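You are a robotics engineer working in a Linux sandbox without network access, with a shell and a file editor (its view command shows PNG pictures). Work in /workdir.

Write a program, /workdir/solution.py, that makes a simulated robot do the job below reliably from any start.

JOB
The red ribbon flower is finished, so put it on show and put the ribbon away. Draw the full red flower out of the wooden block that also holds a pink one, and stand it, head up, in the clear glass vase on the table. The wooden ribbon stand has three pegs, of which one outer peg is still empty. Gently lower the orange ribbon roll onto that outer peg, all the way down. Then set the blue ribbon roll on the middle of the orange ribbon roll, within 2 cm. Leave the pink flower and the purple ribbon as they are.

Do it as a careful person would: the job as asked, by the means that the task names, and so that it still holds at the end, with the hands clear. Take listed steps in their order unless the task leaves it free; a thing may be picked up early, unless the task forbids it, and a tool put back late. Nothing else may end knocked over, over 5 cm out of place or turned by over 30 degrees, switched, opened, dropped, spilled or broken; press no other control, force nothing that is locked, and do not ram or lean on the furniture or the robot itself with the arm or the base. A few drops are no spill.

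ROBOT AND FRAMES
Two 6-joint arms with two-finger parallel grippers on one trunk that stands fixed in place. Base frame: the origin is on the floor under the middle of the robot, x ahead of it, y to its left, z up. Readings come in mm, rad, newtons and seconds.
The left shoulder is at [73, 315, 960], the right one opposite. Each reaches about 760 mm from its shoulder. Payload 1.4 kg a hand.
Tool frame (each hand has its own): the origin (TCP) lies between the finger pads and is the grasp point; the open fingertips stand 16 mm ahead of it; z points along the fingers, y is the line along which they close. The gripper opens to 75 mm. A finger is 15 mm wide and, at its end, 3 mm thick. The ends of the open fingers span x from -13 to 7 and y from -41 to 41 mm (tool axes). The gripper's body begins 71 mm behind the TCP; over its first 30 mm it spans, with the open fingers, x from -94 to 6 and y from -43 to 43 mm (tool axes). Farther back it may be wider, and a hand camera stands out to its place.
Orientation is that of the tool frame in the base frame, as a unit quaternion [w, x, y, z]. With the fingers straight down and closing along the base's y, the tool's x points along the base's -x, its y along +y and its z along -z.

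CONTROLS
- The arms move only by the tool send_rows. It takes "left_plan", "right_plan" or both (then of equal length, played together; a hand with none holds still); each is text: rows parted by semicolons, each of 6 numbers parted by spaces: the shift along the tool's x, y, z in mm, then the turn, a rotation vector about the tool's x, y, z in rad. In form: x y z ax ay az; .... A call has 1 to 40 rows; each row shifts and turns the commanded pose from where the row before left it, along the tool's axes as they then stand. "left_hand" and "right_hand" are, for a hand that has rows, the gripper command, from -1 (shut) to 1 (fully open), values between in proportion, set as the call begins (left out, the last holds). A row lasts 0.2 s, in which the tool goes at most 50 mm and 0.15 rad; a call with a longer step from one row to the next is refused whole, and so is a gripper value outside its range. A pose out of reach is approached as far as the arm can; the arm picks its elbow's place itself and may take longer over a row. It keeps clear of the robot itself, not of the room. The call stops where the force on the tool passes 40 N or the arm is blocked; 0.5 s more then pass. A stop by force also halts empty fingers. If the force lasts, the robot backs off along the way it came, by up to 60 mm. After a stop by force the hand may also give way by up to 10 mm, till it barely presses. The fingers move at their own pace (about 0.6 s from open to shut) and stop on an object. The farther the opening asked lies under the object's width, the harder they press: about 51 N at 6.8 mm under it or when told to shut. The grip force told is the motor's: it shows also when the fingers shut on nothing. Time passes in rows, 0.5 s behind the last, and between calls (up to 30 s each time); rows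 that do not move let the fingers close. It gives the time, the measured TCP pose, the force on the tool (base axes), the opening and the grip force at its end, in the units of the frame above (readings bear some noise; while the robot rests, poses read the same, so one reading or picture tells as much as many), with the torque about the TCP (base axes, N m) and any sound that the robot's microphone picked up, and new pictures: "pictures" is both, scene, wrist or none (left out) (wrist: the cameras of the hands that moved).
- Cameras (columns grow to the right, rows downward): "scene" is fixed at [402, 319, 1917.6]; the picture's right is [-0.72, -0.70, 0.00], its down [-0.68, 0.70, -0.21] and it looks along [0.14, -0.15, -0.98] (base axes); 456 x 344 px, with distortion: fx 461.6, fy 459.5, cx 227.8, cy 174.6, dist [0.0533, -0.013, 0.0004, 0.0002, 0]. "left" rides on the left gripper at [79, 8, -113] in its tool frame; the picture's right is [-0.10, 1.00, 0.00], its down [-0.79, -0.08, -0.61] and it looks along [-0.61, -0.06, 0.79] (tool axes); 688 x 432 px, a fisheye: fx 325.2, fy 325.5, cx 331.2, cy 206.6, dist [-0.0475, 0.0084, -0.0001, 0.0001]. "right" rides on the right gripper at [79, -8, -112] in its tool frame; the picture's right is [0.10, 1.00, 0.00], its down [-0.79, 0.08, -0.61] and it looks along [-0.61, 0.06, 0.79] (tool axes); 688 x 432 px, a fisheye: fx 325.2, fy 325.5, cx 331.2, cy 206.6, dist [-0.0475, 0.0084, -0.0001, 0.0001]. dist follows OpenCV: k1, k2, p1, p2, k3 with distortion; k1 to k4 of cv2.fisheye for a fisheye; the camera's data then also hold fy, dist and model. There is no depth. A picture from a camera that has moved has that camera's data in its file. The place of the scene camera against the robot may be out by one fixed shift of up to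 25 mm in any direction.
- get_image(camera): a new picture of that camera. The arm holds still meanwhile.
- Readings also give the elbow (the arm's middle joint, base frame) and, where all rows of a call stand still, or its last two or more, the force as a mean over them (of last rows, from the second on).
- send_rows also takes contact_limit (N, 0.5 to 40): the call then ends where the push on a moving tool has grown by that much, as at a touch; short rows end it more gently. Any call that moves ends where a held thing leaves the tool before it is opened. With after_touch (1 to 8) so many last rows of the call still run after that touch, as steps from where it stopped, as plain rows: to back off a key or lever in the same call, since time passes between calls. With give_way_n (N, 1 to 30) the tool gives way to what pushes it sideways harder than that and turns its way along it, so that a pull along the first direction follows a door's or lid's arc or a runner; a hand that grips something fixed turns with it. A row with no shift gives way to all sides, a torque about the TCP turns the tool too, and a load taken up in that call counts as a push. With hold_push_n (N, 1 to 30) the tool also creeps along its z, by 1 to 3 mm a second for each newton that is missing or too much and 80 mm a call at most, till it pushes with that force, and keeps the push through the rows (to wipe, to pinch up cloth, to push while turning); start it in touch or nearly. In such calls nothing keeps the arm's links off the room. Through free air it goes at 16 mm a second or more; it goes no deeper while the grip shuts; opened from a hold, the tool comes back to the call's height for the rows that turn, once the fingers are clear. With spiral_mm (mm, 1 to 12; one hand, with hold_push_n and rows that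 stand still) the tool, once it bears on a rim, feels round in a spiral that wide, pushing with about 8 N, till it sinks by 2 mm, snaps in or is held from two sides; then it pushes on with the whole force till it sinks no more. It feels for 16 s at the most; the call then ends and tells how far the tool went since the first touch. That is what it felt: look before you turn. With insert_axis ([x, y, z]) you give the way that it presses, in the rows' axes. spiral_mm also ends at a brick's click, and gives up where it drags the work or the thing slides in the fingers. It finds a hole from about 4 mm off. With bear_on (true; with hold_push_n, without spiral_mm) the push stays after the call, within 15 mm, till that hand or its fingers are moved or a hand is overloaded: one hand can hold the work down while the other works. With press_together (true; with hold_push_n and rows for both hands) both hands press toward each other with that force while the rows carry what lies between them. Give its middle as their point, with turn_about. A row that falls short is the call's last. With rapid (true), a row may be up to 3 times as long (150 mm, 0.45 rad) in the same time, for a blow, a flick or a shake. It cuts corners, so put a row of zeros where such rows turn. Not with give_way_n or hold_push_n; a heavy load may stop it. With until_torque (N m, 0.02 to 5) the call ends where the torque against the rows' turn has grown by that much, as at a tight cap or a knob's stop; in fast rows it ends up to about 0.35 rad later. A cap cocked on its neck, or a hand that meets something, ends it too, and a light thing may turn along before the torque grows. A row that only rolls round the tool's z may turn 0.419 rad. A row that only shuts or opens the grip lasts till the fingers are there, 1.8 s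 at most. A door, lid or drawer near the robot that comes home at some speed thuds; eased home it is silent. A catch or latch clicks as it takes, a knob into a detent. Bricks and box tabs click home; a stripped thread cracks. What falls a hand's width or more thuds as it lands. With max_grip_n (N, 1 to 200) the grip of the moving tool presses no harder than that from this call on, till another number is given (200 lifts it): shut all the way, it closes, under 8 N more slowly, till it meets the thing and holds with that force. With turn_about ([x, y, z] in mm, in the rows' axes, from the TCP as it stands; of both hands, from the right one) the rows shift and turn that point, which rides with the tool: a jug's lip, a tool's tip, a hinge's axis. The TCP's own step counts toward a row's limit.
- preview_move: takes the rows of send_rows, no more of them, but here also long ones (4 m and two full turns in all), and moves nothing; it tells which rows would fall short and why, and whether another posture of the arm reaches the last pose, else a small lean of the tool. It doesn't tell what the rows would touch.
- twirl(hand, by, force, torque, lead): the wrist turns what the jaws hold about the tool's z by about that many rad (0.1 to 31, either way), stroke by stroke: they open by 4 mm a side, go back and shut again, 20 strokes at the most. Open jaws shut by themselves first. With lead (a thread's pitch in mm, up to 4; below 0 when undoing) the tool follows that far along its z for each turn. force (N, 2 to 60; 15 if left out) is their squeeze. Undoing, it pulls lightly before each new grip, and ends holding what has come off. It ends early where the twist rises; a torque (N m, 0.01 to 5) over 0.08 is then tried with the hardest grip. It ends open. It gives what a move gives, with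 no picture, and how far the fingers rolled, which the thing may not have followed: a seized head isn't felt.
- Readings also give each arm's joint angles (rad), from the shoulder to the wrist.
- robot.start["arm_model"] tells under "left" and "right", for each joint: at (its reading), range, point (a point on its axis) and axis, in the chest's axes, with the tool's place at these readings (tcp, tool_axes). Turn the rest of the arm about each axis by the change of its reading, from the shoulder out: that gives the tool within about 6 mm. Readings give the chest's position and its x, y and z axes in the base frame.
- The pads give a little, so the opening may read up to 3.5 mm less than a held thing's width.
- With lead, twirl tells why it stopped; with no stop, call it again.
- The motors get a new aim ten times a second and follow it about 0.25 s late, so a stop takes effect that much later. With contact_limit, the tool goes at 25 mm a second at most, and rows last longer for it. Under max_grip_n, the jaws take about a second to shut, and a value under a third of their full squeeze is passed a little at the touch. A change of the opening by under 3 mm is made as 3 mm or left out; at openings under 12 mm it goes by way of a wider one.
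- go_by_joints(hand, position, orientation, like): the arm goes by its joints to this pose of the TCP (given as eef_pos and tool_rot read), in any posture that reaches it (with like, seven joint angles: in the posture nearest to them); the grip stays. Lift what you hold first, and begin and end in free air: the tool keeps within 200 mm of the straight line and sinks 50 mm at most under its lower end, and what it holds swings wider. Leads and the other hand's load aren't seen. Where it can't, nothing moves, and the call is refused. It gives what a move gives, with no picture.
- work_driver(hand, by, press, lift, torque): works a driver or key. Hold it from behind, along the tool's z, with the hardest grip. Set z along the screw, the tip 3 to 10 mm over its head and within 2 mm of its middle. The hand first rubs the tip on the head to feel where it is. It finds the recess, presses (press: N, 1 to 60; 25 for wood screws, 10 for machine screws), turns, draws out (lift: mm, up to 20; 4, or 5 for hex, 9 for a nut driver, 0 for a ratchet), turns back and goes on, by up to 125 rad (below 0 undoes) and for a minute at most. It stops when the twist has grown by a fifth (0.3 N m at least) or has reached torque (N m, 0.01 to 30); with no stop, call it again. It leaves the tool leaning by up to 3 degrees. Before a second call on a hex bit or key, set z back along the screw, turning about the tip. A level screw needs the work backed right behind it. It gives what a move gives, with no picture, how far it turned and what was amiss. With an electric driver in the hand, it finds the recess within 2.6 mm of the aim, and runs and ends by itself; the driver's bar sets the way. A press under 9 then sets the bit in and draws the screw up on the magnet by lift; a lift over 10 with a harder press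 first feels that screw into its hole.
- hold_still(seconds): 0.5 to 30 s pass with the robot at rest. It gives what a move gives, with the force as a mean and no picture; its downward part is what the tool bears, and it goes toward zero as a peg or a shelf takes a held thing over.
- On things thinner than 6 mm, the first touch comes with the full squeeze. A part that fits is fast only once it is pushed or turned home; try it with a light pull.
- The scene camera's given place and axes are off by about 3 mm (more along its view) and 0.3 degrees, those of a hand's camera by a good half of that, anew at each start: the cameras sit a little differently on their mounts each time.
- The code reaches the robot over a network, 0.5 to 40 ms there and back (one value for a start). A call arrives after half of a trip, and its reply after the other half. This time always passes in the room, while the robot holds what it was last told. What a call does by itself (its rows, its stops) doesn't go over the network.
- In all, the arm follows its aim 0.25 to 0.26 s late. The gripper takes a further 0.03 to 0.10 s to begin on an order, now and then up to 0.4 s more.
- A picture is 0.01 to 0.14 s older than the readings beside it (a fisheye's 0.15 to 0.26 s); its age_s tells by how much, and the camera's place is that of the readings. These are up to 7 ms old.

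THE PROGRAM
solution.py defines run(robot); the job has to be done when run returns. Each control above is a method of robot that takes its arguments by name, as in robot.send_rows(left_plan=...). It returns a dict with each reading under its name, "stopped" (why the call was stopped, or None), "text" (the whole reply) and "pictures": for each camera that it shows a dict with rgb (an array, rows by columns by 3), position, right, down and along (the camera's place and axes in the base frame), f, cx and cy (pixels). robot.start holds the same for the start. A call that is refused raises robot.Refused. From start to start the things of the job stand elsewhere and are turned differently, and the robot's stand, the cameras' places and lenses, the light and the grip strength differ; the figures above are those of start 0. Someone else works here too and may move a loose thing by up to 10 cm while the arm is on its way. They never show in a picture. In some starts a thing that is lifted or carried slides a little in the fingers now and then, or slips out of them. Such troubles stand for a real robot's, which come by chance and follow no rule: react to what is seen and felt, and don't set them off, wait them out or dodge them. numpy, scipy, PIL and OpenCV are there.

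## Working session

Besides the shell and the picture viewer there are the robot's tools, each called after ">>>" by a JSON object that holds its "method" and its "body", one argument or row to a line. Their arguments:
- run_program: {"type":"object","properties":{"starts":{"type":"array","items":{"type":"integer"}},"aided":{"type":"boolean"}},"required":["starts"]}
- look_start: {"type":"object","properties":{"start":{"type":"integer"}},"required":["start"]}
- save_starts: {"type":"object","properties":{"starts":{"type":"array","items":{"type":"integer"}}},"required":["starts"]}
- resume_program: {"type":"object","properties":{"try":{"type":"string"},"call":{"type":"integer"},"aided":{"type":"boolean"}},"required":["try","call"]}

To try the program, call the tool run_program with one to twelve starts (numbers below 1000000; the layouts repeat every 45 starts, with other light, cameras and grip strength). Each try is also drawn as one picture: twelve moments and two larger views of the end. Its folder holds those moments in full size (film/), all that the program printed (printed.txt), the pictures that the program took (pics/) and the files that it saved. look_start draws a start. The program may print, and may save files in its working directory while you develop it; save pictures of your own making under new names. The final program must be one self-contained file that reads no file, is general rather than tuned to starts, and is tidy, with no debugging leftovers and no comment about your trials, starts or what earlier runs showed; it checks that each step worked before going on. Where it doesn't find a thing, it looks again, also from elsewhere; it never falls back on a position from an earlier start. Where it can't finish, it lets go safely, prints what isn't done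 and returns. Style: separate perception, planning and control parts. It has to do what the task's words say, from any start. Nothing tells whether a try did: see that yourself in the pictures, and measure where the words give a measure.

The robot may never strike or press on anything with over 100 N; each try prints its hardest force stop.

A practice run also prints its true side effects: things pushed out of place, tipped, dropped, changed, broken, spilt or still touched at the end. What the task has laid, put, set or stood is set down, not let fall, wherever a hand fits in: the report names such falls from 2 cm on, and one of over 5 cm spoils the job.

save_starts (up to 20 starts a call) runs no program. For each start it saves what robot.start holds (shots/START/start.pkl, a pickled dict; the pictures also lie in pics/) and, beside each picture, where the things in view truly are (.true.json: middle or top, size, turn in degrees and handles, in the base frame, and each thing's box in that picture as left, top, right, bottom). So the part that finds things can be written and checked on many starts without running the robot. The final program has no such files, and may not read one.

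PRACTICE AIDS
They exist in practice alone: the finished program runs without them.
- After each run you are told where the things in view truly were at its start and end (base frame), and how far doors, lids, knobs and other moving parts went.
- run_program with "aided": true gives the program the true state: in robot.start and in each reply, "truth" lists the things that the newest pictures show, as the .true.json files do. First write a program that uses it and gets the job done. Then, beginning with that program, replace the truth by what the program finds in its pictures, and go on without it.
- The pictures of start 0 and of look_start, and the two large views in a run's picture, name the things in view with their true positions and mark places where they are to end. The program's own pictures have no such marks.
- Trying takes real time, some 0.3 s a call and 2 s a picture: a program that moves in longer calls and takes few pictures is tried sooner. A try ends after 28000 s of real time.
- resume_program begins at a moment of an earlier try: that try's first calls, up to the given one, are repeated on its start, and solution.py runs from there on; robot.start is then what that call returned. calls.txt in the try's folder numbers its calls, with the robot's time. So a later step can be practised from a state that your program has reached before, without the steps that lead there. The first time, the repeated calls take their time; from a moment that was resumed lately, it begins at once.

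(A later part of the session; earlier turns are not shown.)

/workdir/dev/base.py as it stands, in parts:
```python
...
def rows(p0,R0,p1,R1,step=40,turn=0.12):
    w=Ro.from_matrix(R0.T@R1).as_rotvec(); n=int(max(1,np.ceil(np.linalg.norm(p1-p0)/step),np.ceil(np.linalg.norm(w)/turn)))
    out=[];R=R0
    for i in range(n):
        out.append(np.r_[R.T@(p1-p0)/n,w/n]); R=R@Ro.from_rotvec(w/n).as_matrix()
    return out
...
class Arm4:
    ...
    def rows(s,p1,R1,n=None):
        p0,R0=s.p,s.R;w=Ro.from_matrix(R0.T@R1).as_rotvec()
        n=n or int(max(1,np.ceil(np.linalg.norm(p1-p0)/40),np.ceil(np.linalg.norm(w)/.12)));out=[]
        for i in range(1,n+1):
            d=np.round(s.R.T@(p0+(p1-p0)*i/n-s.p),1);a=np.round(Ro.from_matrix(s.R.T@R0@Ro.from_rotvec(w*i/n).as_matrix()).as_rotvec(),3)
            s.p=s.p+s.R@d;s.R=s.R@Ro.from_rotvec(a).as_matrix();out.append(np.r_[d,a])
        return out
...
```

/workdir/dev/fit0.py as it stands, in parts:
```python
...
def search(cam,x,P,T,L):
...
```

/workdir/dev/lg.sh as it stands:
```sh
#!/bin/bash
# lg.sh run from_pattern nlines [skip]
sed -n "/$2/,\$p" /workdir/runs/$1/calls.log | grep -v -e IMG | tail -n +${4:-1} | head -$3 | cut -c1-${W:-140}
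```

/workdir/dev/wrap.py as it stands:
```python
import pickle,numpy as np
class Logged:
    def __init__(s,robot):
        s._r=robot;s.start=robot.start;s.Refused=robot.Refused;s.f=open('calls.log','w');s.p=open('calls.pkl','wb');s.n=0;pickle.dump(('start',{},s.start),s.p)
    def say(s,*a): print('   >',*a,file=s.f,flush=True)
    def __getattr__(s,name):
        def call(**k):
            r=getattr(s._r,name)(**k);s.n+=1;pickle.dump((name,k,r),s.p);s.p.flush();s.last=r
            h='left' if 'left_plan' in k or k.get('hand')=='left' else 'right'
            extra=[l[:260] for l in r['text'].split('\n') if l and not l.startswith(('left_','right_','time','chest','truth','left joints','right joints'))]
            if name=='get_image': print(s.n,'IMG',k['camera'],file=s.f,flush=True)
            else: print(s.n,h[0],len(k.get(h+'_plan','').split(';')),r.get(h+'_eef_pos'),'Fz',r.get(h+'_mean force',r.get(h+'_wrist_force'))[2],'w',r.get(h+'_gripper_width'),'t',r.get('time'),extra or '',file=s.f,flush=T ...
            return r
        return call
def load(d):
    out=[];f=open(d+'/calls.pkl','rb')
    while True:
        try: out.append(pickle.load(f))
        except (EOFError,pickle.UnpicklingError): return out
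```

```bash
cd /workdir; cat dev/t_plan.py; cat dev/truth.py | head -40; cat dev/ed.py
```

```text
from util import *
from truth import layout
def things(s):
    T=layout(s);T['stand']=Pose(T['stand'],turn(UP*np.pi/2));T['block']=Pose(T['block'],np.eye(3));return T
ARMS={h:Arm(SHOULDERS[h],np.zeros(6)) for h in SHOULDERS}
def job(s):
    D=np.degrees
    T=things(s);side=plan_flower(ARMS,T);a=plan_stem_grip(ARMS[side],T);b=plan_vase_entry(ARMS[side],a.tilt-VASE_LEAN,T)
    txt='%2d %s stem %3.0f@%4.0f t%2.0f s%3.0f vase %3.0f@%4.0f'%(s,side[0],a[0],*D(a[1:]),b[0],D(b[1]));T['red']=T['vase']+heading(b[1])*60;ts=[]
    for n in('orange','blue'):
        side,t=plan_roll(ARMS,n,T);a=plan_roll_grip(ARMS[side],t,n,T);b=plan_threading(ARMS[side],t,n,T);ts.append(round(D(t)))
        txt+=' | %s t%2.0f grip %3.0f@%4.0f peg %3.0f@%4.0f'%(side[0],D(t),a[0],D(a[1]),b[0],D(b[1]));del T[n]
    return txt,ts
if __name__=='__main__':
    from multiprocessing import Pool
    R=Pool(2).map(job,range(45))
    for t,ts in R:
        if max(ts)>=46: print(t)
    print(sorted(t[1][0] for t in R))
import json,numpy as np
def layout(s):
    T=json.load(open(f'/workdir/shots/{s}/pics/000_scene.true.json'))['things'];o={}
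    for t in T:
        if t['name']=='ribbon roll' and t['centre'][2]<780: o['orange' if t['size'][0]==54 else 'blue']=np.r_[t['centre'][:2],760.]
        if 'vase' in t['name']: o['vase']=np.r_[t['centre'][:2],760.]
        if 'peg' in t['name']: p=np.r_[t['top'][:2],760.]
    o.update(stand=p+[0,85,0],purple=p+[0,170,0],red=p+[-9,445,0],pink=p+[-159,445,0],block=p+[-80,445,0]);return o
def sub(f,a,b,n=1):
    f='/workdir/'+f;s=open(f).read();assert s.count(a)==n or (n==0 and a in s),(f,a,s.count(a));open(f,'w').write(s.replace(a,b))
def between(f,a,b,new):
    f='/workdir/'+f;s=open(f).read();i=s.index(a);j=s.index(b,i) if b else len(s);open(f,'w').write(s[:i]+new+s[j:])
```

```bash
cd /workdir; W=170 dev/lg.sh 035_start4513 come_over_peg 400 | grep -v -e fit_near -e fit_held -e offs | head -150
```

```text
   > == come_over_peg
62 r 12 [680.4, -165.9, 906.2] Fz -1.3 w 53.1 t 102.8 
   > M h 25.6 shift [1.1 2. ] by [-0.2 -0.3] lag [-0.3 -2.2  3. ] held [14.4  0.7 20.9]
   > == line_up (0, 0)
64 r 16 [681.7, -160.3, 890.4] Fz 2.3 w 53.2 t 107.5 
   > M h 10.5 shift [ 0.1 -6.2] by [-0.2 -0.1] lag [0.1 1.5 6.8] held [14.6  0.4 20.5]
66 r 17 [681.1, -165.7, 885.2] Fz 0.4 w 53.2 t 111.8 
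   > M h 5.9 shift [ 1.2 -0.5] by [-0.1 -0.2] lag [-0.7  1.7  6.1] held [14.7  0.7 20. ]
68 r 18 [683.1, -166.7, 886.6] Fz 1.2 w 53.2 t 116.4 
   > M h 7.1 shift [-1.2  0.7] by [-0.1  0. ] lag [0.2 1.1 7.4] held [14.7  0.5 20. ]
70 r 18 [681.8, -165.8, 887.3] Fz 2.8 w 53.2 t 120.8 
   > M h 7.8 shift [ 0.5 -0.4] by [-0.2  0. ] lag [-0.   1.4  9.2] held [14.9  0.6 19.8]
   > == slide_down (0, 0)
72 r 4 [681.7, -165.8, 880.6] Fz 2.4 w 53.2 t 122.5 
   > M h 1.1 shift [ 0.5 -0.4] by [-0.1  0.1] lag [-0.3  1.6  8.5] held [15.   0.3 20.1]
74 r 4 [685.3, -165.2, 880.3] Fz 3.1 w 53.2 t 124.2 
   > M h 1.0 shift [-1.7 -0.9] by [-0.4  1. ] lag [ 3.1  2.5 14.2] held [14.9  0.5 19.9]
   > == lift_off
76 r 7 [681.4, -166.3, 912.0] Fz -2.0 w 53.2 t 126.5 
   > M h 31.9 shift [2.8 0.2] by [-0.1 -0.2] lag [-0.9  1.3  2.7] held [15.   0.4 19.9]
   > == line_up (0, 0)
78 r 16 [684.6, -165.8, 889.5] Fz 1.6 w 53.2 t 131.3 
   > M h 9.8 shift [-0.5 -0.3] by [-0.1 -0.3] lag [-0.1  1.6  6.2] held [15.   0.4 19.9]
   > == slide_down (0, 0)
80 r 4 [683.4, -166.2, 881.1] Fz 0.9 w 53.2 t 133.0 
   > M h 1.1 shift [0.5 0.1] by [-0.1 -0.4] lag [-1.1  1.4  3.8] held [14.6  0.4 20.2]
82 r 4 [686.7, -165.5, 880.5] Fz 2.7 w 53.2 t 134.6 
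   > M h 0.9 shift [-2.3 -0.5] by [-0.2  0.5] lag [2.  2.1 9.1] held [14.5  0.2 20.2]
84 r 4 [689.4, -165.3, 880.6] Fz 2.9 w 53.2 t 136.2 
   > M h 1.0 shift [-3.3 -0.9] by [-0.4  1.6] lag [ 5.8  2.6 15.2] held [14.5  0.4 20.9]
   > == lift_off
86 r 7 [684.1, -166.7, 914.8] Fz -1.7 w 53.2 t 138.4 
   > M h 35.3 shift [2.5 0.5] by [-0.1  0.3] lag [0.3 1.1 5.2] held [14.3  0.6 20.4]
   > == line_up (-2, 0)
88 r 17 [683.7, -166.0, 887.0] Fz 1.0 w 53.2 t 143.5 
   > M h 7.2 shift [ 2.9 -0. ] by [-0.1 -0.4] lag [-0.4  1.8  6.7] held [14.3  0.5 20.8]
90 r 18 [684.1, -167.6, 883.8] Fz 1.2 w 53.2 t 147.9 
   > M h 4.4 shift [2.8 1.9] by [ 0.  -0.4] lag [-0.9  0.6  4.8] held [14.3  0.4 20.2]
92 r 19 [685.8, -165.6, 886.8] Fz 1.8 w 53.2 t 152.7 
   > M h 7.1 shift [ 1.3 -0.5] by [-0.1 -0.1] lag [0.  1.3 6.2] held [14.6  0.7 20.2]
94 r 18 [683.9, -166.0, 885.7] Fz 1.8 w 53.2 t 157.0 
   > M h 6.3 shift [3.5 0.2] by [-0.  -0.3] lag [-1.3  1.7  6.1] held [14.9  0.3 19.9]
96 r 18 [686.4, -166.5, 885.4] Fz 0.7 w 53.2 t 161.5 
   > M h 5.7 shift [1.1 0.5] by [-0.1 -0.3] lag [-0.2  1.4  6. ] held [14.8  0.6 19.9]
   > == slide_down (-2, 0)
98 r 4 [687.6, -166.1, 880.6] Fz 1.2 w 53.2 t 163.2 
   > M h 1.0 shift [0.5 0.4] by [-0.   0.1] lag [1.4 1.8 7.2] held [15.1  0.4 20.2]
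100 r 4 [691.4, -165.6, 880.7] Fz 2.6 w 53.2 t 164.9 
   > M h 1.2 shift [-0.3  0.1] by [-0.3  1.3] lag [ 6.   2.3 13.3] held [14.8  0.2 20.4]
   > == lift_off
102 r 7 [685.2, -166.8, 912.3] Fz -1.0 w 53.2 t 167.1 
   > M h 32.2 shift [5.2 1.5] by [-0.1 -0.1] lag [-0.5  1.1  2.8] held [14.8  0.2 20.4]
   > == line_up (2, 0)
104 r 15 [691.1, -165.4, 885.8] Fz 1.1 w 53.2 t 171.7 
   > M h 5.6 shift [-0.6 -0. ] by [ 0.  -0.5] lag [-0.8  0.8  2.6] held [14.9  0.4 20.2]
106 r 18 [692.2, -164.5, 889.3] Fz 0.1 w 53.2 t 176.4 
   > M h 9.7 shift [-1.8 -0.9] by [ 0.  -0.3] lag [-0.9  1.4  5.7] held [14.6  0.4 20. ]
   > == slide_down (2, 0)
108 r 4 [693.2, -164.8, 888.2] Fz 2.0 w 53.2 t 178.1 
   > M h 8.7 shift [-3.  -0.6] by [-0.1  0. ] lag [ 0.1  1.3 10.6] held [14.4  0.5 19.9]
   > == lift_off
110 r 5 [690.9, -165.5, 897.3] Fz 0.1 w 53.2 t 179.9 
   > M h 16.4 shift [-0.2  0.1] by [-0.  -0.4] lag [ -2.3   0.5 -12.2] held [14.8  0.3 20.2]
   > == line_up (-4, 0)
112 r 17 [688.2, -165.9, 901.1] Fz 1.2 w 53.2 t 184.7 
   > M h 21.2 shift [1.4 0.3] by [-0.2  1.3] lag [-1.3  0.8  1.9] held [14.6  0.5 20.5]
114 r 16 [687.5, -165.1, 892.4] Fz 1.3 w 53.2 t 188.7 
   > M h 12.9 shift [ 1.5 -0.7] by [-0.1  1.6] lag [0.3 2.1 8.3] held [14.4  0.3 20.6]
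116 r 17 [684.6, -167.5, 883.3] Fz 1.2 w 53.2 t 192.9 
   > M h 3.8 shift [5.1 1.9] by [0.1 0.4] lag [-0.4  1.   6.1] held [14.5  0.5 20.5]
118 r 19 [685.7, -166.2, 886.6] Fz 1.2 w 53.2 t 197.5 
   > M h 7.1 shift [4.  0.7] by [0.1 0.2] lag [-0.4  1.4  7.2] held [14.5  0.6 20.6]
   > == slide_down (-4, 0)
120 r 4 [686.1, -166.1, 880.3] Fz -0.4 w 53.2 t 199.1 
   > M h 0.7 shift [3.8 0.8] by [0.1 0.5] lag [-0.   1.6  6.9] held [14.8  0.1 20.4]
122 r 4 [686.7, -166.2, 876.0] Fz 1.9 w 53.2 t 200.7 
   > M h -3.6 shift [3.4 0.9] by [-0.   0.6] lag [0.6 1.6 8.6] held [14.8  0.4 20.1]
124 r 4 [686.1, -166.4, 869.2] Fz 0.9 w 53.2 t 202.2 
   > M h -10.6 shift [3.7 1. ] by [0.  0.5] lag [0.3 1.3 7.8] held [14.7  0.5 20.3]
126 r 6 [686.4, -166.5, 858.2] Fz 1.5 w 53.2 t 204.2 
   > M h -21.2 shift [3.7 1.1] by [-0.   0.5] lag [0.8 1.2 8.8] held [14.7  0.4 20. ]
128 r 6 [686.1, -166.4, 845.9] Fz 1.4 w 53.2 t 206.2 
   > M h -33.5 shift [3.5 1.2] by [-0.1  0.7] lag [0.7 1.2 8.5] held [14.9  0.4 20.3]
130 r 6 [687.0, -166.3, 835.6] Fz 1.5 w 53.2 t 208.2 
   > M h -44.1 shift [2.5 1.1] by [-0.2  0.9] lag [ 1.9  1.2 10.2] held [14.7  0.4 20.3]
132 r 6 [686.3, -165.8, 822.7] Fz 2.1 w 53.2 t 210.2 
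   > M h -56.9 shift [3.4 1.3] by [-0.2  0.8] lag [2.  1.6 9.3] held [15.   0.2 19.8]
134 r 6 [686.0, -166.4, 810.8] Fz 1.8 w 53.2 t 212.3 
   > M h -68.9 shift [2.8 1.1] by [-0.2  0.9] lag [2.  0.9 9.4] held [14.5  0.6 20.5]
136 r 4 [685.4, -166.3, 804.9] Fz 1.7 w 53.2 t 214.0 
   > M h -74.9 shift [2.3 1. ] by [-0.2  1.2] lag [ 2.   0.9 10.2] held [13.9  0.3 21.3]
138 r 3 [685.5, -166.3, 803.1] Fz 1.8 w 53.2 t 215.3 
   > M h -76.8 shift [1.3 0.7] by [-0.3  1.4] lag [ 3.   0.8 11.4] held [13.2  0.8 21.8]
140 r 2 [686.7, -166.0, 802.0] Fz 2.7 w 53.2 t 216.5 
   > M h -77.7 shift [2.4 1.1] by [-0.3  1.6] lag [ 5.4  1.1 12.6] held [14.6  0.6 20.9]
142 r 2 [687.9, -165.2, 802.4] Fz 1.7 w 53.2 t 217.8 
   > M h -77.7 shift [1.5 0.9] by [-0.4  2. ] lag [ 7.4  1.8 14.2] held [14.2  0.4 21.2]
144 r 5 [687.2, -165.5, 801.5] Fz 1.95 w 75.0 t 219.8 
145 r 6 [650.7, -172.9, 838.6] Fz -1.4 w 75.0 t 221.5 
   > fit_roll at [ 693.5 -163.   777.3] lean [-0.1 -0.2] yaw 111 sup 0.84
   > rests_on_peg True
147 r 21 [234.5, -481.6, 1015.4] Fz -1.2 w 75.0 t 226.8 
   > survey orange[ 688. -154.  760.] blue[538. -66. 760.] vase[560.  64. 760.] pink[514. 290. 760.] purple[680.  16. 760.] stand[681.8 -68.6 760. ] yaw 92 block[598.1 28
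   > plan_roll ('right', np.float64(0.7853981633974483))
   > == locate_stand blue
149 r 20 [589.8, -157.4, 913.0] Fz -0.9 w 75.0 t 233.9 
   > == pick_roll blue
151 r 5 [589.8, -157.1, 913.0] Fz -0.12 w 75.0 t 236.4 
152 r 5 [503.8, -88.1, 855.6] Fz 0.1 w 75.0 t 237.9 
   > fit_roll at [543.8 -72.9 758.1] lean [ 0.  -0.2] yaw -119 sup 0.92
154 r 8 [534.0, -91.0, 839.0] Fz 1.2 w 75.0 t 240.5 
   > fit_roll at [544.5 -72.7 760.6] lean [-0.4 -0.8] yaw -118 sup 0.83
156 r 5 [536.6, -86.8, 813.2] Fz 1.4 w 75.0 t 242.1 
   > fit_roll at [542.4 -70.1 759.9] lean [-0.1 -0.5] yaw -117 sup 0.87
158 r 4 [541.1, -78.2, 801.7] Fz 0.7 w 75.0 t 243.6 
159 r 2 [540.1, -77.9, 798.9] Fz 1.4 w 75.0 t 244.5 
160 r 2 [537.0, -78.6, 796.1] Fz -0.7 w 75.0 t 245.4 
   > fit_roll at [539.8 -70.4 758.2] lean [ 0.2 -0.2] yaw -117 sup 0.83
162 r 3 [535.8, -79.2, 787.0] Fz 2.8 w 75.0 t 246.7 
163 r 5 [534.4, -79.6, 783.6] Fz 0.77 w 55.9 t 249.6 
164 r 8 [530.0, -81.0, 822.1] Fz -3.2 w 55.9 t 251.7 
   > == come_over_peg
166 r 17 [684.8, -162.6, 902.5] Fz -1.6 w 55.9 t 255.8 
   > M h 24.8 shift [ 2.6 -3.8] by [ 0.  -0.8] lag [-2.5  2.5  2.4] held [10.3  0.1 21.2]
   > == line_up (0, 0)
168 r 15 [687.9, -166.6, 881.3] Fz 1.3 w 55.9 t 260.4 
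   > M h 3.6 shift [-0.6  0.8] by [ 0.2 -1.1] lag [-1.8  2.  -0. ] held [10.1 -0.5 21. ]
170 r 19 [688.5, -166.3, 886.4] Fz 1.5 w 55.9 t 265.0 
   > M h 8.9 shift [-1.4  0.4] by [ 0.1 -0.7] lag [-0.6  1.5  2.6] held [10.  -0.2 21.2]
172 r 18 [686.7, -165.5, 886.1] Fz 0.7 w 55.9 t 269.5 
   > M h 8.9 shift [ 0.3 -0.6] by [ 0.1 -0.7] lag [-1.2  2.   5.2] held [10.1  0.2 21.1]
   > == slide_down (0, 0)
174 r 4 [687.4, -165.4, 881.5] Fz 1.0 w 55.9 t 271.1 
   > M h 4.4 shift [-0.3 -0.5] by [ 0.  -0.5] lag [-0.7  2.4  6.6] held [10.1 -0.1 21. ]
176 r 4 [690.6, -166.3, 878.1] Fz 3.6 w 55.9 t 272.8 
   > M h 0.7 shift [-2.2  0.2] by [-0.2  0.5] lag [2.7 1.9 9.2] held [10.1 -0.1 21.2]
178 r 4 [692.7, -165.5, 878.0] Fz 3.9 w 55.9 t 274.4 
   > M h 1.0 shift [-2.9 -0. ] by [-0.4  1.4] lag [ 6.   2.6 15. ] held [ 9.9 -0.1 21.3]
   > == lift_off
180 r 7 [685.3, -167.3, 908.3] Fz -2.4 w 55.9 t 276.8 
   > M h 31.0 shift [5.7 1.9] by [ 0.1 -0.6] lag [-1.6  0.7  1.3] held [ 9.9 -0.4 21.1]
   > == line_up (0, 0)
182 r 15 [691.7, -164.9, 888.9] Fz 1.3 w 55.9 t 281.1 
   > M h 11.9 shift [-1.  -0.8] by [ 0.1 -0.8] lag [-0.2  1.5  6.9] held [10.2  0.  21.1]
184 r 18 [689.4, -166.2, 880.0] Fz 0.4 w 55.9 t 285.6 
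   > M h 2.6 shift [1.7 0.7] by [ 0.  -0.7] lag [-1.7  0.9  3.9] held [ 9.9 -0.  21. ]
186 r 19 [691.3, -164.7, 881.4] Fz 1.5 w 55.9 t 290.2 
   > M h 3.9 shift [-0.1 -0.5] by [ 0.1 -0.8] lag [-1.2  1.8  2. ] held [10.1 -0.5 21. ]
   > == slide_down (0, 0)
188 r 4 [694.4, -164.8, 878.4] Fz 2.2 w 55.9 t 291.8 
```

```bash
cd /workdir; cat dev/bias.py; W=170 dev/lg.sh 035_start4513 come_over_peg 700 | grep -v -e fit_near -e fit_held -e offs | sed -n '150,200p'
```

```text
"""measured shift against the true one, in the tool's level axes"""
import sys,re; sys.path.insert(0,'/workdir/dev')
from util import *
from wrap import load
from fr import rp
for run in sys.argv[1:]:
    C=load('/workdir/runs/'+run);n=0;off=(0,0);name=None;rows={}
    for l in open(f'/workdir/runs/{run}/calls.log'):
        if l[0].isdigit(): n=int(l.split()[0])
        if '== pick_roll' in l: name=l.split()[-1]
        if ' M h' in l:
            h=float(l.split()[3]);sh=np.array(re.search(r'shift \[(.*?)\]',l)[1].split(),float);T=C[n][2]['truth']
            peg=[t for t in T if 'peg' in t['name']];st=[t for t in T if t['name']=='ribbon stand'];roll=[t for t in T if t['name']=='ribbon roll' and t['centre'][2]>800]
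            if not roll or not(peg or st): continue
            roll=max(roll,key=lambda t:t['centre'][2])
            if peg: p=np.array(peg[0]['top'][:2])
            else: p=np.array(st[0]['centre'][:2])+heading(np.radians(st[0]['yaw']))[:2]*85
            P=rp(C[n-1][2],C[n][1]['camera']);left=P.axes[:2,1];ahead=np.array([left[1],-left[0]])
            d=(p-np.array(roll['centre'][:2]))-sh
            rows.setdefault(name,[]).append([h,d@ahead,d@left,roll['centre'][2]-12.3-TABLE_Z-PEG_TOP-h])
    for name,r in rows.items():
        r=np.array(r);a=r[(r[:,0]>-3)&(r[:,0]<12)];b=r[r[:,0]<-8]
        print(run,name,'top',len(a),a[:,1:].mean(0).round(1) if len(a) else '','sd',a[:,1:].std(0).round(1) if len(a) else '','below',b[:,1:].mean(0).round(1) if len(b) else '')
188 r 4 [694.4, -164.8, 878.4] Fz 2.2 w 55.9 t 291.8 
   > M h 0.9 shift [-1.9 -0.9] by [-0.1 -0. ] lag [2. 2. 5.] held [10.1 -0.1 21.1]
190 r 4 [696.0, -164.4, 878.0] Fz 3.1 w 55.9 t 293.4 
   > M h 0.8 shift [-2.6 -1.2] by [-0.4  1.1] lag [ 4.5  2.9 10.5] held [10.2 -0.2 20.9]
   > == lift_off
192 r 6 [688.3, -166.2, 898.7] Fz -0.7 w 55.9 t 295.3 
   > M h 20.7 shift [6.  0.7] by [ 0.1 -0.8] lag [-3.1  1.  -8.4] held [10.   0.1 21.4]
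   > == line_up (-2, 0)
194 r 15 [695.1, -165.9, 899.9] Fz 0.6 w 55.9 t 299.7 
   > M h 22.5 shift [-1.5  0.4] by [-0.3  0.6] lag [0.1 1.2 7.5] held [10.  -0.3 21. ]
196 r 16 [690.9, -165.2, 879.9] Fz 0.6 w 55.9 t 303.7 
   > M h 2.5 shift [ 3.2 -0.2] by [-0.2  0.2] lag [-1.   1.8  4. ] held [10.3 -0.1 21. ]
198 r 19 [692.4, -166.7, 883.9] Fz 1.1 w 55.9 t 308.3 
   > M h 6.5 shift [1.1 0.9] by [-0.1  0.2] lag [-0.6  0.9  4.5] held [10.1  0.1 21.4]
200 r 18 [690.1, -165.4, 881.5] Fz 1.6 w 55.9 t 312.8 
   > M h 4.0 shift [ 3.6 -0.1] by [-0.1 -0. ] lag [-2.2  1.7  2.6] held [10.  -0.2 21.1]
202 r 19 [691.6, -166.3, 881.4] Fz 0.8 w 55.9 t 317.4 
   > M h 3.7 shift [1.9 0.2] by [-0.1 -0.1] lag [-2.1  1.3  0.5] held [ 9.7  0.3 21.5]
   > == slide_down (-2, 0)
204 r 4 [692.0, -166.0, 876.7] Fz 0.9 w 55.9 t 319.1 
   > M h -1.0 shift [1.8 0.5] by [-0.1  0. ] lag [-1.7  1.6  1.8] held [10.2 -0.  21.3]
206 r 4 [691.9, -166.1, 871.5] Fz 1.1 w 55.9 t 320.6 
   > M h -6.0 shift [1.4 0.4] by [-0.1  0.1] lag [-1.8  1.5  2.6] held [ 9.7 -0.1 21.6]
208 r 6 [693.3, -166.1, 863.9] Fz 1.8 w 55.9 t 322.7 
   > M h -13.3 shift [-0.2  0.2] by [-0.2  0.5] lag [-0.1  1.5  7. ] held [ 9.6  0.2 21.6]
210 r 6 [691.5, -166.3, 849.5] Fz 1.1 w 55.9 t 324.6 
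   > M h -28.2 shift [1.8 0.7] by [-0.2  0.4] lag [-0.8  1.4  4.6] held [ 9.5  0.3 22. ]
212 r 6 [692.7, -166.6, 841.2] Fz 2.0 w 55.9 t 326.6 
   > M h -36.0 shift [0.7 1. ] by [-0.2  0.7] lag [0.5 1.  8.4] held [ 9.8 -0.2 21.5]
214 r 6 [691.9, -166.4, 829.3] Fz 1.0 w 55.9 t 328.6 
   > M h -47.7 shift [2.2 1.5] by [-0.3  0.8] lag [0.3 0.9 8.4] held [10.1 -0.2 20.9]
216 r 3 [692.5, -166.3, 826.8] Fz 1.3 w 55.9 t 330.1 
   > M h -50.1 shift [2.6 1.8] by [-0.2  0.8] lag [0.8 0.5 9.2] held [10.7 -0.1 19.8]
218 r 3 [692.2, -165.7, 824.3] Fz 1.1 w 55.9 t 331.4 
   > M h -52.9 shift [1.7 1.4] by [-0.2  0.6] lag [0.1 0.5 9.7] held [10.  -0.1 21.2]
220 r 2 [692.5, -165.6, 824.0] Fz 2.7 w 55.9 t 332.7 
   > M h -52.8 shift [1.1 1.4] by [-0.3  0.8] lag [ 0.5  0.1 11. ] held [10.  -0.1 21.2]
222 r 2 [693.6, -164.7, 824.0] Fz 2.3 w 55.9 t 334.0 
   > M h -52.7 shift [0.4 1.3] by [-0.3  1. ] lag [ 2.1  0.6 12.8] held [10.2 -0.5 20.7]
224 r 2 [695.3, -164.7, 824.3] Fz 3.3 w 55.9 t 335.1 
   > M h -52.3 shift [0.9 1.6] by [-0.4  1.6] lag [ 4.6  0.2 14.9] held [10.4 -0.4 20.3]
226 r 5 [694.3, -164.4, 820.4] Fz 1.86 w 74.8 t 337.1 
227 r 6 [659.5, -171.2, 856.9] Fz -1.1 w 74.8 t 338.8 
   > fit_roll at [ 704.5 -159.2  802. ] lean [-0.3 -0.1] yaw 174 sup 0.83
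   > rests_on_peg True
229 r 21 [233.1, -481.9, 1019.9] Fz 0.4 w 74.8 t 344.2 
```

```bash
cd /workdir; cat src/10_view.py src/14_outline.py
```

```text
# ----------------------------------------------------------------------------
# Perception: cameras and colours
# ----------------------------------------------------------------------------

# Hue and its half width in degrees, then the saturations at which a colour sets in and is full.
COLOURS = {
    "red": (2, 22, 0.35, 0.65),
    "orange": (3, 24, 0.20, 0.45),
    "blue": (215, 25, 0.20, 0.45),
    "purple": (280, 32, 0.20, 0.45),
    "pink": (335, 20, 0.15, 0.30),
    "wood": (33, 18, 0.14, 0.28),
}


def ramp(value, low, high):
    return np.clip((value - low) / (high - low), 0, 1)


class View:
    """A picture, white-balanced, with its camera."""

    def __init__(self, picture):
        left, _, right = np.linalg.svd(np.column_stack([picture[k] for k in ("right", "down", "along")]))
        self.axes = left @ right
        self.origin = np.array(picture["position"], float)
        self.focal = np.array([picture["f"], picture.get("fy", picture["f"])])
        self.centre = np.array([picture["cx"], picture["cy"]])
        self.dist = np.array(picture["dist"], float)
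        self.fisheye = picture["model"] == "fisheye"
        self.rgb = self._balanced(picture["rgb"].astype(np.float32))
        self._images = {}

    @staticmethod
    def _balanced(rgb):
        pixels = rgb[::3, ::3].reshape(-1, 3)
        bright = pixels[pixels.mean(1) > np.percentile(pixels.mean(1), 55)]
        grey = np.median(bright, 0)
        for _ in range(2):
            ratio = bright / grey
            plain = np.ptp(ratio, axis=1) < 0.12 * ratio.max(1)
            if plain.any():
                grey = np.median(bright[plain], 0)
        return (rgb / np.maximum(grey, 1) * 0.7).astype(np.float32)

    @cached_property
    def hsv(self):
        return cv2.cvtColor(cv2.GaussianBlur(self.rgb, (0, 0), 0.6), cv2.COLOR_RGB2HSV)

    @cached_property
    def grey(self):
        return self.rgb.mean(2)

    def mixed(self, mix):
        """The weighted sum of the red, green and blue channels."""
        if mix not in self._images:
            self._images[mix] = self.rgb @ np.float32(mix)
        return self._images[mix]

    def colour(self, name):
        """How much each pixel has this colour, from 0 to 1."""
        if name not in self._images:
            hue, saturation, value = self.hsv.transpose(2, 0, 1)
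            if name == "white":
                share = ramp(saturation, 0.45, 0.2) * ramp(value, 0.2, 0.35)
            else:
                middle, width, faint, full = COLOURS[name]
                off = np.abs((hue - middle + 180) % 360 - 180)
                share = ramp(off, width, 0.6 * width) * ramp(saturation, faint, full) * ramp(value, 0.06, 0.14)
            self._images[name] = share.astype(np.float32)
        return self._images[name]

    def project(self, points):
        local = (points - self.origin) @ self.axes
        across = np.maximum(np.hypot(local[..., 0], local[..., 1]), 1e-9)
        if self.fisheye:
            angle = np.arctan2(across, local[..., 2])
            radius = angle * np.polyval(np.r_[self.dist[::-1], 1], angle ** 2)
        else:
            slope = np.minimum(across / np.maximum(local[..., 2], 1e-6), 1.5)
            radius = slope * np.polyval([self.dist[1], self.dist[0], 1], slope ** 2)
        return local[..., :2] * (radius / across)[..., None] * self.focal + self.centre

    def inside(self, pixels, margin=2):
        rows, columns = self.rgb.shape[:2]
        good = np.all((pixels >= margin) & (pixels <= np.array([columns, rows]) - 1 - margin), -1)
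        if self.fisheye:
            good &= np.linalg.norm((pixels - self.centre) / self.focal, axis=-1) < 1.03
        return good

    def sample(self, image, points, outside=0.0):
        """The values of an image where these points in space appear."""
        pixels = self.project(points)
        return np.where(self.inside(pixels), read_pixels(image, pixels), outside)


def read_pixels(image, pixels):
    return map_coordinates(image, [pixels[..., 1], pixels[..., 0]], order=1, mode="nearest")


# ----------------------------------------------------------------------------
# Perception: fitting outlines in the hand's pictures
# ----------------------------------------------------------------------------

# Points of an edge in a thing's own frame, with the edge's direction and the way from its dark
# side to its light side; the mix of R, G and B that shows it, the dark side's colour, and how far
# in mm the real edge may stray from this ideal one.
Edge = namedtuple("Edge", "points along outward mix colour stray")
GREY, WOOD_ON_GREY, DARK_WOOD = (0.3, 0.4, 0.3), (-0.9, 0, 1), (-0.3, 0, 1)
# A thing's outline is a function that gives its edges for an eye at some place in the thing's frame.
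Fit = namedtuple("Fit", "at axes support")


def straight_edge(start, end, outward, count, *looks):
    points = start + np.linspace(0.05, 0.95, count)[:, None] * (end - start)
    return Edge(points, np.tile(unit(end - start), (count, 1)), np.tile(outward, (count, 1)), *looks)


def round_edge(middle, radius, angles, outward, *looks):
    ways = heading(angles)
    return Edge(middle + ways * np.reshape(radius, (-1, 1)), np.cross(UP, ways), ways * outward, *looks)


def cylinder_edges(eye, foot, radius, height, counts, *looks):
    """The outline of an upright cylinder as seen from the eye: both sides, the top and the bottom."""
    towards = np.arctan2(*(eye - foot)[1::-1])
    graze = np.arccos(min(radius / max(level_distance(eye, foot), 1e-6), 1))
    edges = [straight_edge(foot + way * radius, foot + way * radius + UP * height, way, counts[0], *looks)
             for way in heading(towards + np.array([-graze, graze]))]
    spread = (np.arange(counts[1]) + 0.5) / counts[1] * 1.8 - 0.9
    for z, far_side in ((height, eye[2] > foot[2] + height), (0, eye[2] < foot[2])):
        angles = towards + (np.pi + spread * (np.pi - graze) if far_side else spread * graze)
        arc = round_edge(foot + UP * z, radius, angles, 1, *looks)
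        edges.append(arc._replace(outward=arc.outward + UP * (1 if z else -1)))
    return edges


def box_edges(eye, half, height, *looks):
    """The four rounded edges that outline a box which is seen from above."""
    edges = []
    for axis in (0, 1):
        for side in (-1, 1):
            way, along = np.eye(3)[axis] * side, np.eye(3)[1 - axis] * half[1 - axis]
            facing = eye @ way > half[axis]
            middle = way * (half[axis] - BEVEL) + UP * (BEVEL if facing else height - BEVEL)
            outward = unit(np.cross(along, middle - eye))
            outward *= np.sign(outward @ (way + UP * (-1 if facing else 1)))
            middle = middle + BEVEL * outward
            edges.append(straight_edge(middle - along, middle + along, outward, int(half[1 - axis] / 2), *looks))
    return edges


def block_outline(eye):
    edges = box_edges(eye, BLOCK_HALF, BLOCK_HEIGHT, WOOD_ON_GREY, "wood", 0.2)
    corners = np.array([[x, y, 0] for x in (-1, 1) for y in (-1, 1)]) * np.r_[BLOCK_HALF - BEVEL, 0]
    left = unit(np.cross(UP, -eye))
    for way in (left, -left):
        corner = max(corners, key=lambda each: unit((each - eye) * [1, 1, 0]) @ way) + BEVEL * way
        edges.append(straight_edge(corner, corner + UP * BLOCK_HEIGHT, way, 15, WOOD_ON_GREY, "wood", 0.2))
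    return edges


def rim_outline(_eye):
    """Both sides of the dark line that the vase's rim makes."""
    angles = np.linspace(0, 2 * np.pi, 60, endpoint=False)
    return [round_edge(UP * VASE_HEIGHT, VASE_RADIUS + way, angles, way, GREY, None, 0.3) for way in (-1, 1)]


def stand_outline(eye, rolls_on_peg=0):
    edges = box_edges(eye, STAND_HALF, STAND_HEIGHT, WOOD_ON_GREY, "wood", 0.15)
    for place, rolls in ((-1, rolls_on_peg), (0, 0), (1, 1)):
        foot = np.array([place * PEG_PITCH, 0, STAND_HEIGHT + rolls * ROLL_HEIGHT])
        *sides, top, bottom = cylinder_edges(eye, foot, PEG_RADIUS, PEG_TOP - foot[2], (22, 3),
                                             DARK_WOOD, "wood", 0.1)
        edges += sides + [top._replace(mix=WOOD_ON_GREY)] + ([] if rolls else [bottom])
    return edges


def top_in_sight(eye):
    """Whether a roll's top shows to an eye at this place in the roll's frame."""
    return unit(eye - UP * ROLL_HEIGHT)[2] > 0.075


def roll_outline(eye, name, lifted):
    """The roll's frame lies in the middle of its underside.  Once it is lifted, its outer winding sags."""
    roll = ROLLS[name]
    edges = []
    for edge in cylinder_edges(eye, np.zeros(3), roll.radius, roll.height, (12, 30), roll.mix, name, 0.15):
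        ways = unit(edge.points * [1, 1, 0])
        angles = np.degrees(np.arctan2(ways[:, 1], ways[:, 0]))
        bulge = np.interp(angles, (0, roll.end_arc), (0.7, roll.end_gap), left=0, right=0)
        stray = np.where(bulge > 0, 1.5, 0.5) if lifted else edge.stray
        edges.append(edge._replace(points=edge.points + ways * bulge[:, None], stray=stray + 0.4 * bulge))
    if top_in_sight(eye):
        top, angles = UP * roll.height, np.linspace(0, 2 * np.pi, 48, endpoint=False)
        radius = sum(size * np.cos(k * angles + phase) for k, (size, phase) in enumerate(roll.core))
        core = round_edge(top, radius, angles, -1, roll.mix, None, 0.1)
        edges.append(core._replace(along=unit(np.roll(core.points, -1, 0) - np.roll(core.points, 1, 0))))
        edges.append(round_edge(top, HOLE_RADIUS, angles[::2], 1, GREY, None, 0.1))
    return edges


def trace_edge(view, pose, edge, reach):
    """For each point of the edge: its pixel as found, the normal there, whether it is found and whether in view."""
    points = pose.at + edge.points @ pose.axes.T
    pixels = view.project(points)
    along = unit(view.project(points + 0.2 * edge.along @ pose.axes.T) - pixels + 1e-9)
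    normal = along[:, ::-1] * [1, -1]
    outward = view.project(points + 0.2 * edge.outward @ pose.axes.T) - pixels
    normal *= np.sign((normal * outward).sum(1))[:, None]
    steps = np.arange(-reach - 2, reach + 2.01, 0.25 if reach < 4 else 0.5)
    line = pixels[:, None] + steps[:, None] * normal[:, None]
    values = sum(read_pixels(view.mixed(edge.mix), line + k * along[:, None]) for k in (-1, 0, 1)) / 3
    gap = int(round(1 / (steps[1] - steps[0])))
    rise = slope = values[:, 3 * gap:-gap] - values[:, gap:-3 * gap]
    offsets = steps[2 * gap:-2 * gap]
    if edge.colour:
        colour = read_pixels(view.colour(edge.colour), line)
        rise = rise * colour[:, :-4 * gap] * (1 - 0.5 * colour[:, 4 * gap:])
    best = np.argmax(rise * np.exp(-0.5 * (offsets / reach) ** 2), 1)
    close = np.abs(offsets - offsets[best][:, None]) < 2
    weights = np.maximum(slope - 0.6 * np.where(close, slope, 0).max(1)[:, None], 0) * close
    shift = weights @ offsets / np.maximum(weights.sum(1), 1e-9)
    visible = view.inside(pixels, 4)
    found = visible & (rise[np.arange(len(best)), best] > 0.02) & (np.abs(shift) < reach - 0.3)
    return pixels + normal * shift[:, None], normal, found, visible


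def free_play(shift, lean, spin):
    """How far a guessed pose may be out: in mm, in its lean and in its turn about the upright."""
    return np.diag([shift, shift, shift, lean, lean, spin])


def roll_play(view, guess, shift, lean):
    """A roll that is seen edge-on tells neither how far away it is nor how it leans that way."""
    play = free_play(shift, lean, 0.1)
    if not top_in_sight((view.origin - guess.at) @ guess.axes):
        sight = unit(at_height(guess.at - view.origin, 0))
        for part, way in ((slice(0, 3), sight), (slice(3, 6), np.cross(UP, sight))):
            play[part] -= np.outer(way, way) @ play[part]
    return play


def fit_outline(view, guess, outline, reaches, play):
    """Move a thing from its guessed pose till its outline lies on the picture's edges.

    The support is the share of the outline that does, and nil if the thing would lean far beyond its play.
    """
    pose, state = Pose(guess.at, guess.axes), np.zeros(6)

    def moved(shares):
        by = play @ shares
        return Pose(guess.at + by[:3], turn(by[3:]) @ guess.axes)

    for reach in reaches:
        edges = outline((view.origin - pose.at) @ pose.axes)
        traces = [trace_edge(view, pose, edge, reach) for edge in edges]
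        targets, normals, found, visible = (np.concatenate(part) for part in zip(*traces))
        points = np.concatenate([edge.points for edge in edges])
        stray = np.concatenate([np.zeros(len(edge.points)) + edge.stray for edge in edges])
        stray = np.hypot(0.2, stray * view.focal[0] / np.linalg.norm(pose.at - view.origin))

        def misses(shares):
            at, axes = moved(shares)
            return ((view.project(at + points @ axes.T) - targets) * normals).sum(1)

        for width in (reach / 2, reach / 4, reach / 8, reach / 8):
            miss = misses(state)
            slopes = np.stack([misses(state + step) - miss for step in np.eye(6) * 1e-3], 1) * 1e3
            weights = found / (stray ** 2 + (miss / np.maximum(width / stray, 1)) ** 2) / 4
            normal_matrix = slopes.T @ (slopes * weights[:, None]) + np.eye(6)
            state = state - np.linalg.solve(normal_matrix, slopes.T @ (weights * miss) + state)
        pose = moved(state)
    agree = found & (np.abs(misses(state)) < np.minimum(2 * stray, 2))
    return Fit(*pose, agree.sum() / max(visible.sum(), 60) * (np.linalg.norm(state[3:5]) < 5.5))


def best_fit(view, guesses, outline, reaches, play):
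    """The fit from the guess that does best, made good from there."""
    best = max((fit_outline(view, guess, outline, reaches, play) for guess in guesses), key=lambda fit: fit.support)
    return fit_outline(view, best, outline, (3, 2.5, 2.5), play) if best.support else best


def fit_roll(view, name, guess, turns):
    """The pose of a roll that lies; which way its loose end points is tried at these turns from the guess."""
    guesses = [Pose(guess.at, guess.axes @ turn(UP * by)) for by in turns]
    outline = partial(roll_outline, name=name, lifted=False)
    return best_fit(view, guesses, outline, (12, 7, 4, 3), roll_play(view, guess, 7, 0.04))


def fit_held_roll(view, name, guess, pinch):
    """The pose of a roll in the fingers; it may have slid down or swung about the line of their pinch."""
    outline, play = partial(roll_outline, name=name, lifted=True), roll_play(view, guess, 3, 0.06)
    fit = fit_outline(view, guess, outline, (4, 3, 2.5, 2.5), play)
    if fit.support > 0.62:
        return fit
    middle, guesses = guess.axes[:, 2] * 0.75 * ROLL_HEIGHT, []
    turns = (0, -0.27, 0.27) if top_in_sight((view.origin - guess.at) @ guess.axes) else (0,)
    for down, swing, spin in product((0, 6, 12), turns, turns):
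        swung = turn(pinch * swing)
        guesses.append(Pose(guess.at + middle - swung @ middle - UP * down, swung @ guess.axes @ turn(UP * spin)))
    slid = best_fit(view, guesses, outline, (10, 6, 4, 3), play)
    return slid if slid.support > fit.support + 0.12 else fit


def fit_near(view, guess, outline, spread):
    """The pose of an upright thing that may lie so many mm from the guess."""
    shifts = [np.zeros(3), *(heading(np.arange(6) * np.pi / 3) * spread)][:7 if spread else 1]
    guesses = [Pose(guess.at + shift, guess.axes) for shift in shifts]
    return best_fit(view, guesses, outline, (24, 16, 10, 6, 4, 2.5), free_play(12, 0.04, 0.08))


def purple_is_in_place(view, stand):
    """The pegs look alike, so a fit may be out by a whole peg; the purple roll tells, if it is in the picture."""
    ring = heading(np.linspace(0, 2 * np.pi, 12, endpoint=False)) * 22 + UP * ROLL_HEIGHT / 2
    on_middle_peg = view.sample(view.colour("purple"), peg_foot(stand, 0) + ring)
    on_last_peg = view.sample(view.colour("purple"), peg_foot(stand, 1) + ring, outside=0.5)
    return on_last_peg.mean() > on_middle_peg.mean() + 0.15


def find_stem(view, low, high, span):
    """The two points, each moved sideways by up to span onto a thin dark line; None if there is no such line."""
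    aside, offsets = unit(np.cross(high - low, low - view.origin)), np.arange(-span, span, 0.25)
    shares = np.linspace(0, 1, 50)[:, None]
    strip = (low + shares * (high - low))[:, None] + offsets[:, None] * aside
    left, middle, right = (view.sample(view.grey, strip + by * aside) for by in (-3, 0, 3))
    seen = (left > 0) & (right > 0)
    dark = seen * ramp(1 - middle / np.maximum(np.minimum(left, right), 0.05), 0, 0.9)
    ends = np.stack(np.meshgrid(*[np.arange(len(offsets))] * 2), -1).reshape(-1, 2)
    cells = np.rint(ends[:, 0] + shares * (ends[:, 1] - ends[:, 0])).astype(int)
    score = np.take_along_axis(dark, cells, 1).sum(0) / max(seen.any(1).sum(), 15)
    if score.max() < 0.3:
        return None
    moves = offsets[ends[score > 0.95 * score.max()]].mean(0)
    return low + moves[0] * aside, high + moves[1] * aside


def find_glass(view, rim):
    """The middle of the vase's rim near this guess, from close by and below it; None if the vase is not there."""
    grey = np.log(cv2.GaussianBlur(view.grey, (0, 0), 0.9) + 0.1)
    across, down = (np.abs(cv2.Sobel(grey, -1, *order)) / 8 for order in ((1, 0), (0, 1)))
    upright, level = (cv2.blur(cv2.dilate(ramp(a - 0.5 * b, 0.003, 0.015), np.ones((3, 3))), (3, 3))
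                      for a, b in ((across, down), (down, across)))
    towards = np.arctan2(*(view.origin - rim)[1::-1])
    graze = np.arccos(VASE_BORE / level_distance(view.origin, rim))
    lines = [(level, heading(towards + np.linspace(-0.85, 0.85, 16) * graze) * VASE_BORE, 4 * UP),
             (level, -heading(towards + np.linspace(-1.2, 1.2, 16)) * VASE_BORE, -4 * UP)]
    lines += [(upright, way * VASE_BORE - np.linspace(2, 36, 10)[:, None] * UP, 4 * way)
              for way in heading(towards + np.array([-graze, graze]))]
    ahead = -heading(towards)
    shifts = np.array(list(product(np.arange(-14, 15, 2), np.arange(-18, 19, 1.5), np.arange(-15, 16, 1.5))))
    middles, scores = rim + shifts @ [ahead, np.cross(UP, ahead), UP], 0
    for lean in (-0.06, 0, 0.06):
        shares = []
        for image, points, beside in lines:
            at = middles[:, None] + points @ turn(ahead * lean).T
            shares.append((view.sample(image, at) - 0.4 * view.sample(image, at + beside)).mean(1))
        scores = np.maximum(scores, (np.mean(shares, 0) + np.sort(shares, 0)[1]) / 2)
    return middles[np.argmax(scores)] if scores.max() > 0.6 else None
```

```bash
cd /workdir; cat > dev/bias2.py <<'EOF'
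"""shift read while on the peg (a proxy of the bias), per threading"""
import sys,re,glob; sys.path.insert(0,'/workdir/dev')
import numpy as np
from wrap import load
from scipy.spatial.transform import Rotation
res=[]
for run in sorted(sum([glob.glob('/workdir/runs/%s*/calls.log'%p) for p in sys.argv[1:]],[])):
    d=run[:-10];C=load(d);n=0;name=None;rows={};tries={};tilt={}
    for l in open(run):
        if l[0].isdigit(): n=int(l.split()[0]); 
        if re.match(r'\d+ [lr] ',l): side={'l':'left','r':'right'}[l.split()[1]];last=n
        if '== pick_roll' in l: name=l.split()[-1]
        if '== slide_down' in l: tries[name]=tries.get(name,0)+1;rows[name]=[]
        if ' M h' in l and name in rows:
            h=float(l.split()[3]);sh=np.array(re.search(r'shift \[(.*?)\]',l)[1].split(),float);held=np.array(re.search(r'held \[(.*?)\]',l)[1].split(),float)
            r=C[last][2];w,x,y,z=r[side+'_tool_rot'];A=Rotation.from_quat([x,y,z,w]).as_matrix();left=A[:2,1];ahead=np.array([left[1],-left[0]])
            rows[name].append([h,sh@ahead,sh@left,np.degrees(np.arccos(-A[2,2])),np.degrees(np.arctan2(ahead[1],ahead[0])),r[side+'_eef_pos'][0],*held])
    for name,r in rows.items():
        r=np.array(r)
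        if not len(r): continue
        b=r[(r[:,0]<-2)&(r[:,0]>-45)]
        if len(b): m=b.mean(0);res.append((d.split('/')[-1],name,tries[name],*m[1:]))
res.sort(key=lambda r:r[5])
for r in res: print('%-14s %-6s tries %d ahead %5.1f left %5.1f tilt %4.1f az %4.0f x %4.0f held %5.1f %4.1f %5.1f'%r)
EOF
python dev/bias2.py 029 030 031 033 035
```

```text
035_start4522  blue   tries 1 ahead   0.1 left   0.6 tilt 30.6 az   43 x  479 held   6.4 -0.6  24.3
035_start4508  blue   tries 1 ahead  -0.7 left   0.9 tilt 31.7 az   24 x  626 held   7.9 -0.3  24.6
033_start49    orange tries 2 ahead  -0.1 left   1.0 tilt 32.0 az   36 x  528 held   8.2 -0.3  21.1
035_start4516  blue   tries 1 ahead   0.3 left   0.1 tilt 32.2 az   41 x  524 held   4.2 -0.4  23.9
035_start4522  orange tries 1 ahead  -0.6 left   0.2 tilt 32.3 az   37 x  480 held   7.8 -0.3  23.5
035_start4501  blue   tries 1 ahead   0.1 left   0.4 tilt 32.8 az   38 x  576 held   7.0 -0.1  25.2
033_start49    blue   tries 1 ahead  -0.3 left   0.1 tilt 33.2 az   42 x  526 held   7.4  0.3  23.8
035_start4515  blue   tries 1 ahead  -0.1 left   0.5 tilt 33.5 az   39 x  575 held   6.1 -1.2  23.2
035_start4519  blue   tries 1 ahead  -0.2 left   0.4 tilt 33.7 az   40 x  577 held   8.1 -0.5  24.1
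035_start4518  orange tries 1 ahead  -0.3 left   0.5 tilt 33.7 az   39 x  578 held   9.9  1.9  24.8
035_start4501  orange tries 1 ahead  -0.2 left   0.4 tilt 33.8 az   35 x  575 held   6.7 -0.5  25.6
033_start5     blue   tries 1 ahead  -0.1 left   0.4 tilt 33.9 az   41 x  530 held   8.3 -0.4  24.3
035_start4516  orange tries 1 ahead  -0.2 left   0.2 tilt 34.1 az   35 x  527 held   9.0 -0.7  23.3
035_start4508  orange tries 1 ahead  -0.1 left   0.5 tilt 34.4 az   29 x  626 held   9.8 -0.6  23.1
035_start4524  blue   tries 1 ahead  -0.4 left   0.6 tilt 34.4 az   29 x  626 held   6.1 -2.5  24.5
035_start4515  orange tries 1 ahead   0.3 left   0.2 tilt 35.1 az   36 x  574 held   7.0 -1.1  24.5
033_start5     orange tries 1 ahead   0.2 left   0.0 tilt 35.5 az   38 x  529 held   9.4 -0.3  24.1
035_start4519  orange tries 1 ahead  -0.0 left   0.2 tilt 35.8 az   34 x  578 held  10.0 -0.1  23.0
033_start2     orange tries 1 ahead  -0.5 left   0.7 tilt 36.2 az   22 x  624 held   7.9 -1.0  24.1
033_start3     blue   tries 2 ahead  -0.6 left   0.7 tilt 36.8 az   30 x  630 held   8.2 -0.1  22.4
033_start3     orange tries 3 ahead   1.5 left   0.6 tilt 37.2 az   33 x  627 held  10.2 -0.1  22.7
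033_start2     blue   tries 2 ahead  -0.5 left   0.6 tilt 38.1 az   29 x  627 held  10.0 -1.2  22.5
035_start4518  blue   tries 1 ahead  -0.3 left   0.7 tilt 38.1 az   44 x  579 held  10.7  1.0  23.1
035_start4524  orange tries 3 ahead   1.4 left   0.4 tilt 39.1 az   34 x  626 held  10.6 -2.3  23.9
035_start4510  orange tries 1 ahead  -0.4 left   0.8 tilt 39.7 az   34 x  581 held  11.6  1.7  21.3
035_start4510  blue   tries 1 ahead  -0.3 left   0.3 tilt 43.4 az   13 x  579 held  13.1  0.5  21.3
035_start4512  orange tries 1 ahead  -0.4 left   0.7 tilt 44.2 az   11 x  680 held  14.2  0.9  21.1
035_start4513  orange tries 5 ahead   3.5 left   0.4 tilt 45.3 az   11 x  686 held  14.8  0.4  20.2
035_start4513  blue   tries 3 ahead   1.0 left   0.4 tilt 45.5 az   11 x  692 held   9.6  0.1  21.7
035_start4512  blue   tries 1 ahead  -0.3 left   0.6 tilt 45.5 az   11 x  679 held  12.0  1.0  20.4
031_start96    blue   tries 2 ahead   0.2 left   0.5 tilt 46.7 az   21 x  680 held  19.7  1.0  27.2
031_start141   orange tries 1 ahead   0.7 left   0.4 tilt 47.3 az   21 x  674 held  12.6 -1.9  19.5
031_start90    orange tries 2 ahead   0.2 left   0.0 tilt 48.6 az  -18 x  677 held  10.4  1.3  17.6
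031_start96    orange tries 2 ahead  -0.5 left   0.2 tilt 48.7 az   21 x  683 held  18.0  1.6  20.2
031_start225   orange tries 1 ahead   0.0 left  -0.0 tilt 49.5 az  -18 x  682 held  17.0  0.1  19.1
030_start180   orange tries 1 ahead  -0.2 left   0.1 tilt 49.7 az  -17 x  685 held  14.4  0.6  12.4
031_start135   orange tries 3 ahead   1.8 left   0.2 tilt 49.7 az  -18 x  680 held  13.7 -0.6  18.4
030_start180   blue   tries 1 ahead   0.7 left   0.1 tilt 49.8 az  -19 x  684 held  16.8  1.6  12.3
031_start116   orange tries 2 ahead   1.5 left   0.4 tilt 50.1 az   20 x  682 held  13.2  0.2  20.5
031_start141   blue   tries 1 ahead  -0.0 left   0.1 tilt 50.3 az   21 x  678 held  16.2 -2.0  20.1
031_start90    blue   tries 2 ahead   0.1 left   0.6 tilt 50.3 az  -18 x  681 held  19.8  1.4  21.4
030_start90    orange tries 1 ahead  -1.1 left   0.1 tilt 50.3 az  -19 x  684 held  15.0 -0.2  12.5
031_start225   blue   tries 2 ahead   0.5 left   0.6 tilt 51.0 az  -19 x  681 held  28.4  1.0  27.6
030_start116   orange tries 2 ahead   0.0 left   0.4 tilt 51.1 az   20 x  685 held  16.5  0.2  14.6
031_start135   blue   tries 3 ahead   2.2 left   0.5 tilt 51.2 az  -19 x  679 held  17.4  0.7  18.8
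030_start90    blue   tries 2 ahead  -1.3 left   0.2 tilt 51.6 az  -19 x  681 held  19.0  1.1  13.7
031_start116   blue   tries 1 ahead  -0.0 left   0.4 tilt 52.1 az   20 x  687 held  12.6  0.6  20.4
030_start135   orange tries 13 ahead   3.0 left  -0.3 tilt 52.9 az  -19 x  689 held  16.6  0.6  11.1
030_start135   blue   tries 2 ahead  -0.6 left  -0.1 tilt 53.2 az  -19 x  692 held  17.8 -0.2  12.6
030_start116   blue   tries 2 ahead  -0.5 left   0.3 tilt 56.0 az   20 x  688 held  19.5  0.9  14.0
```

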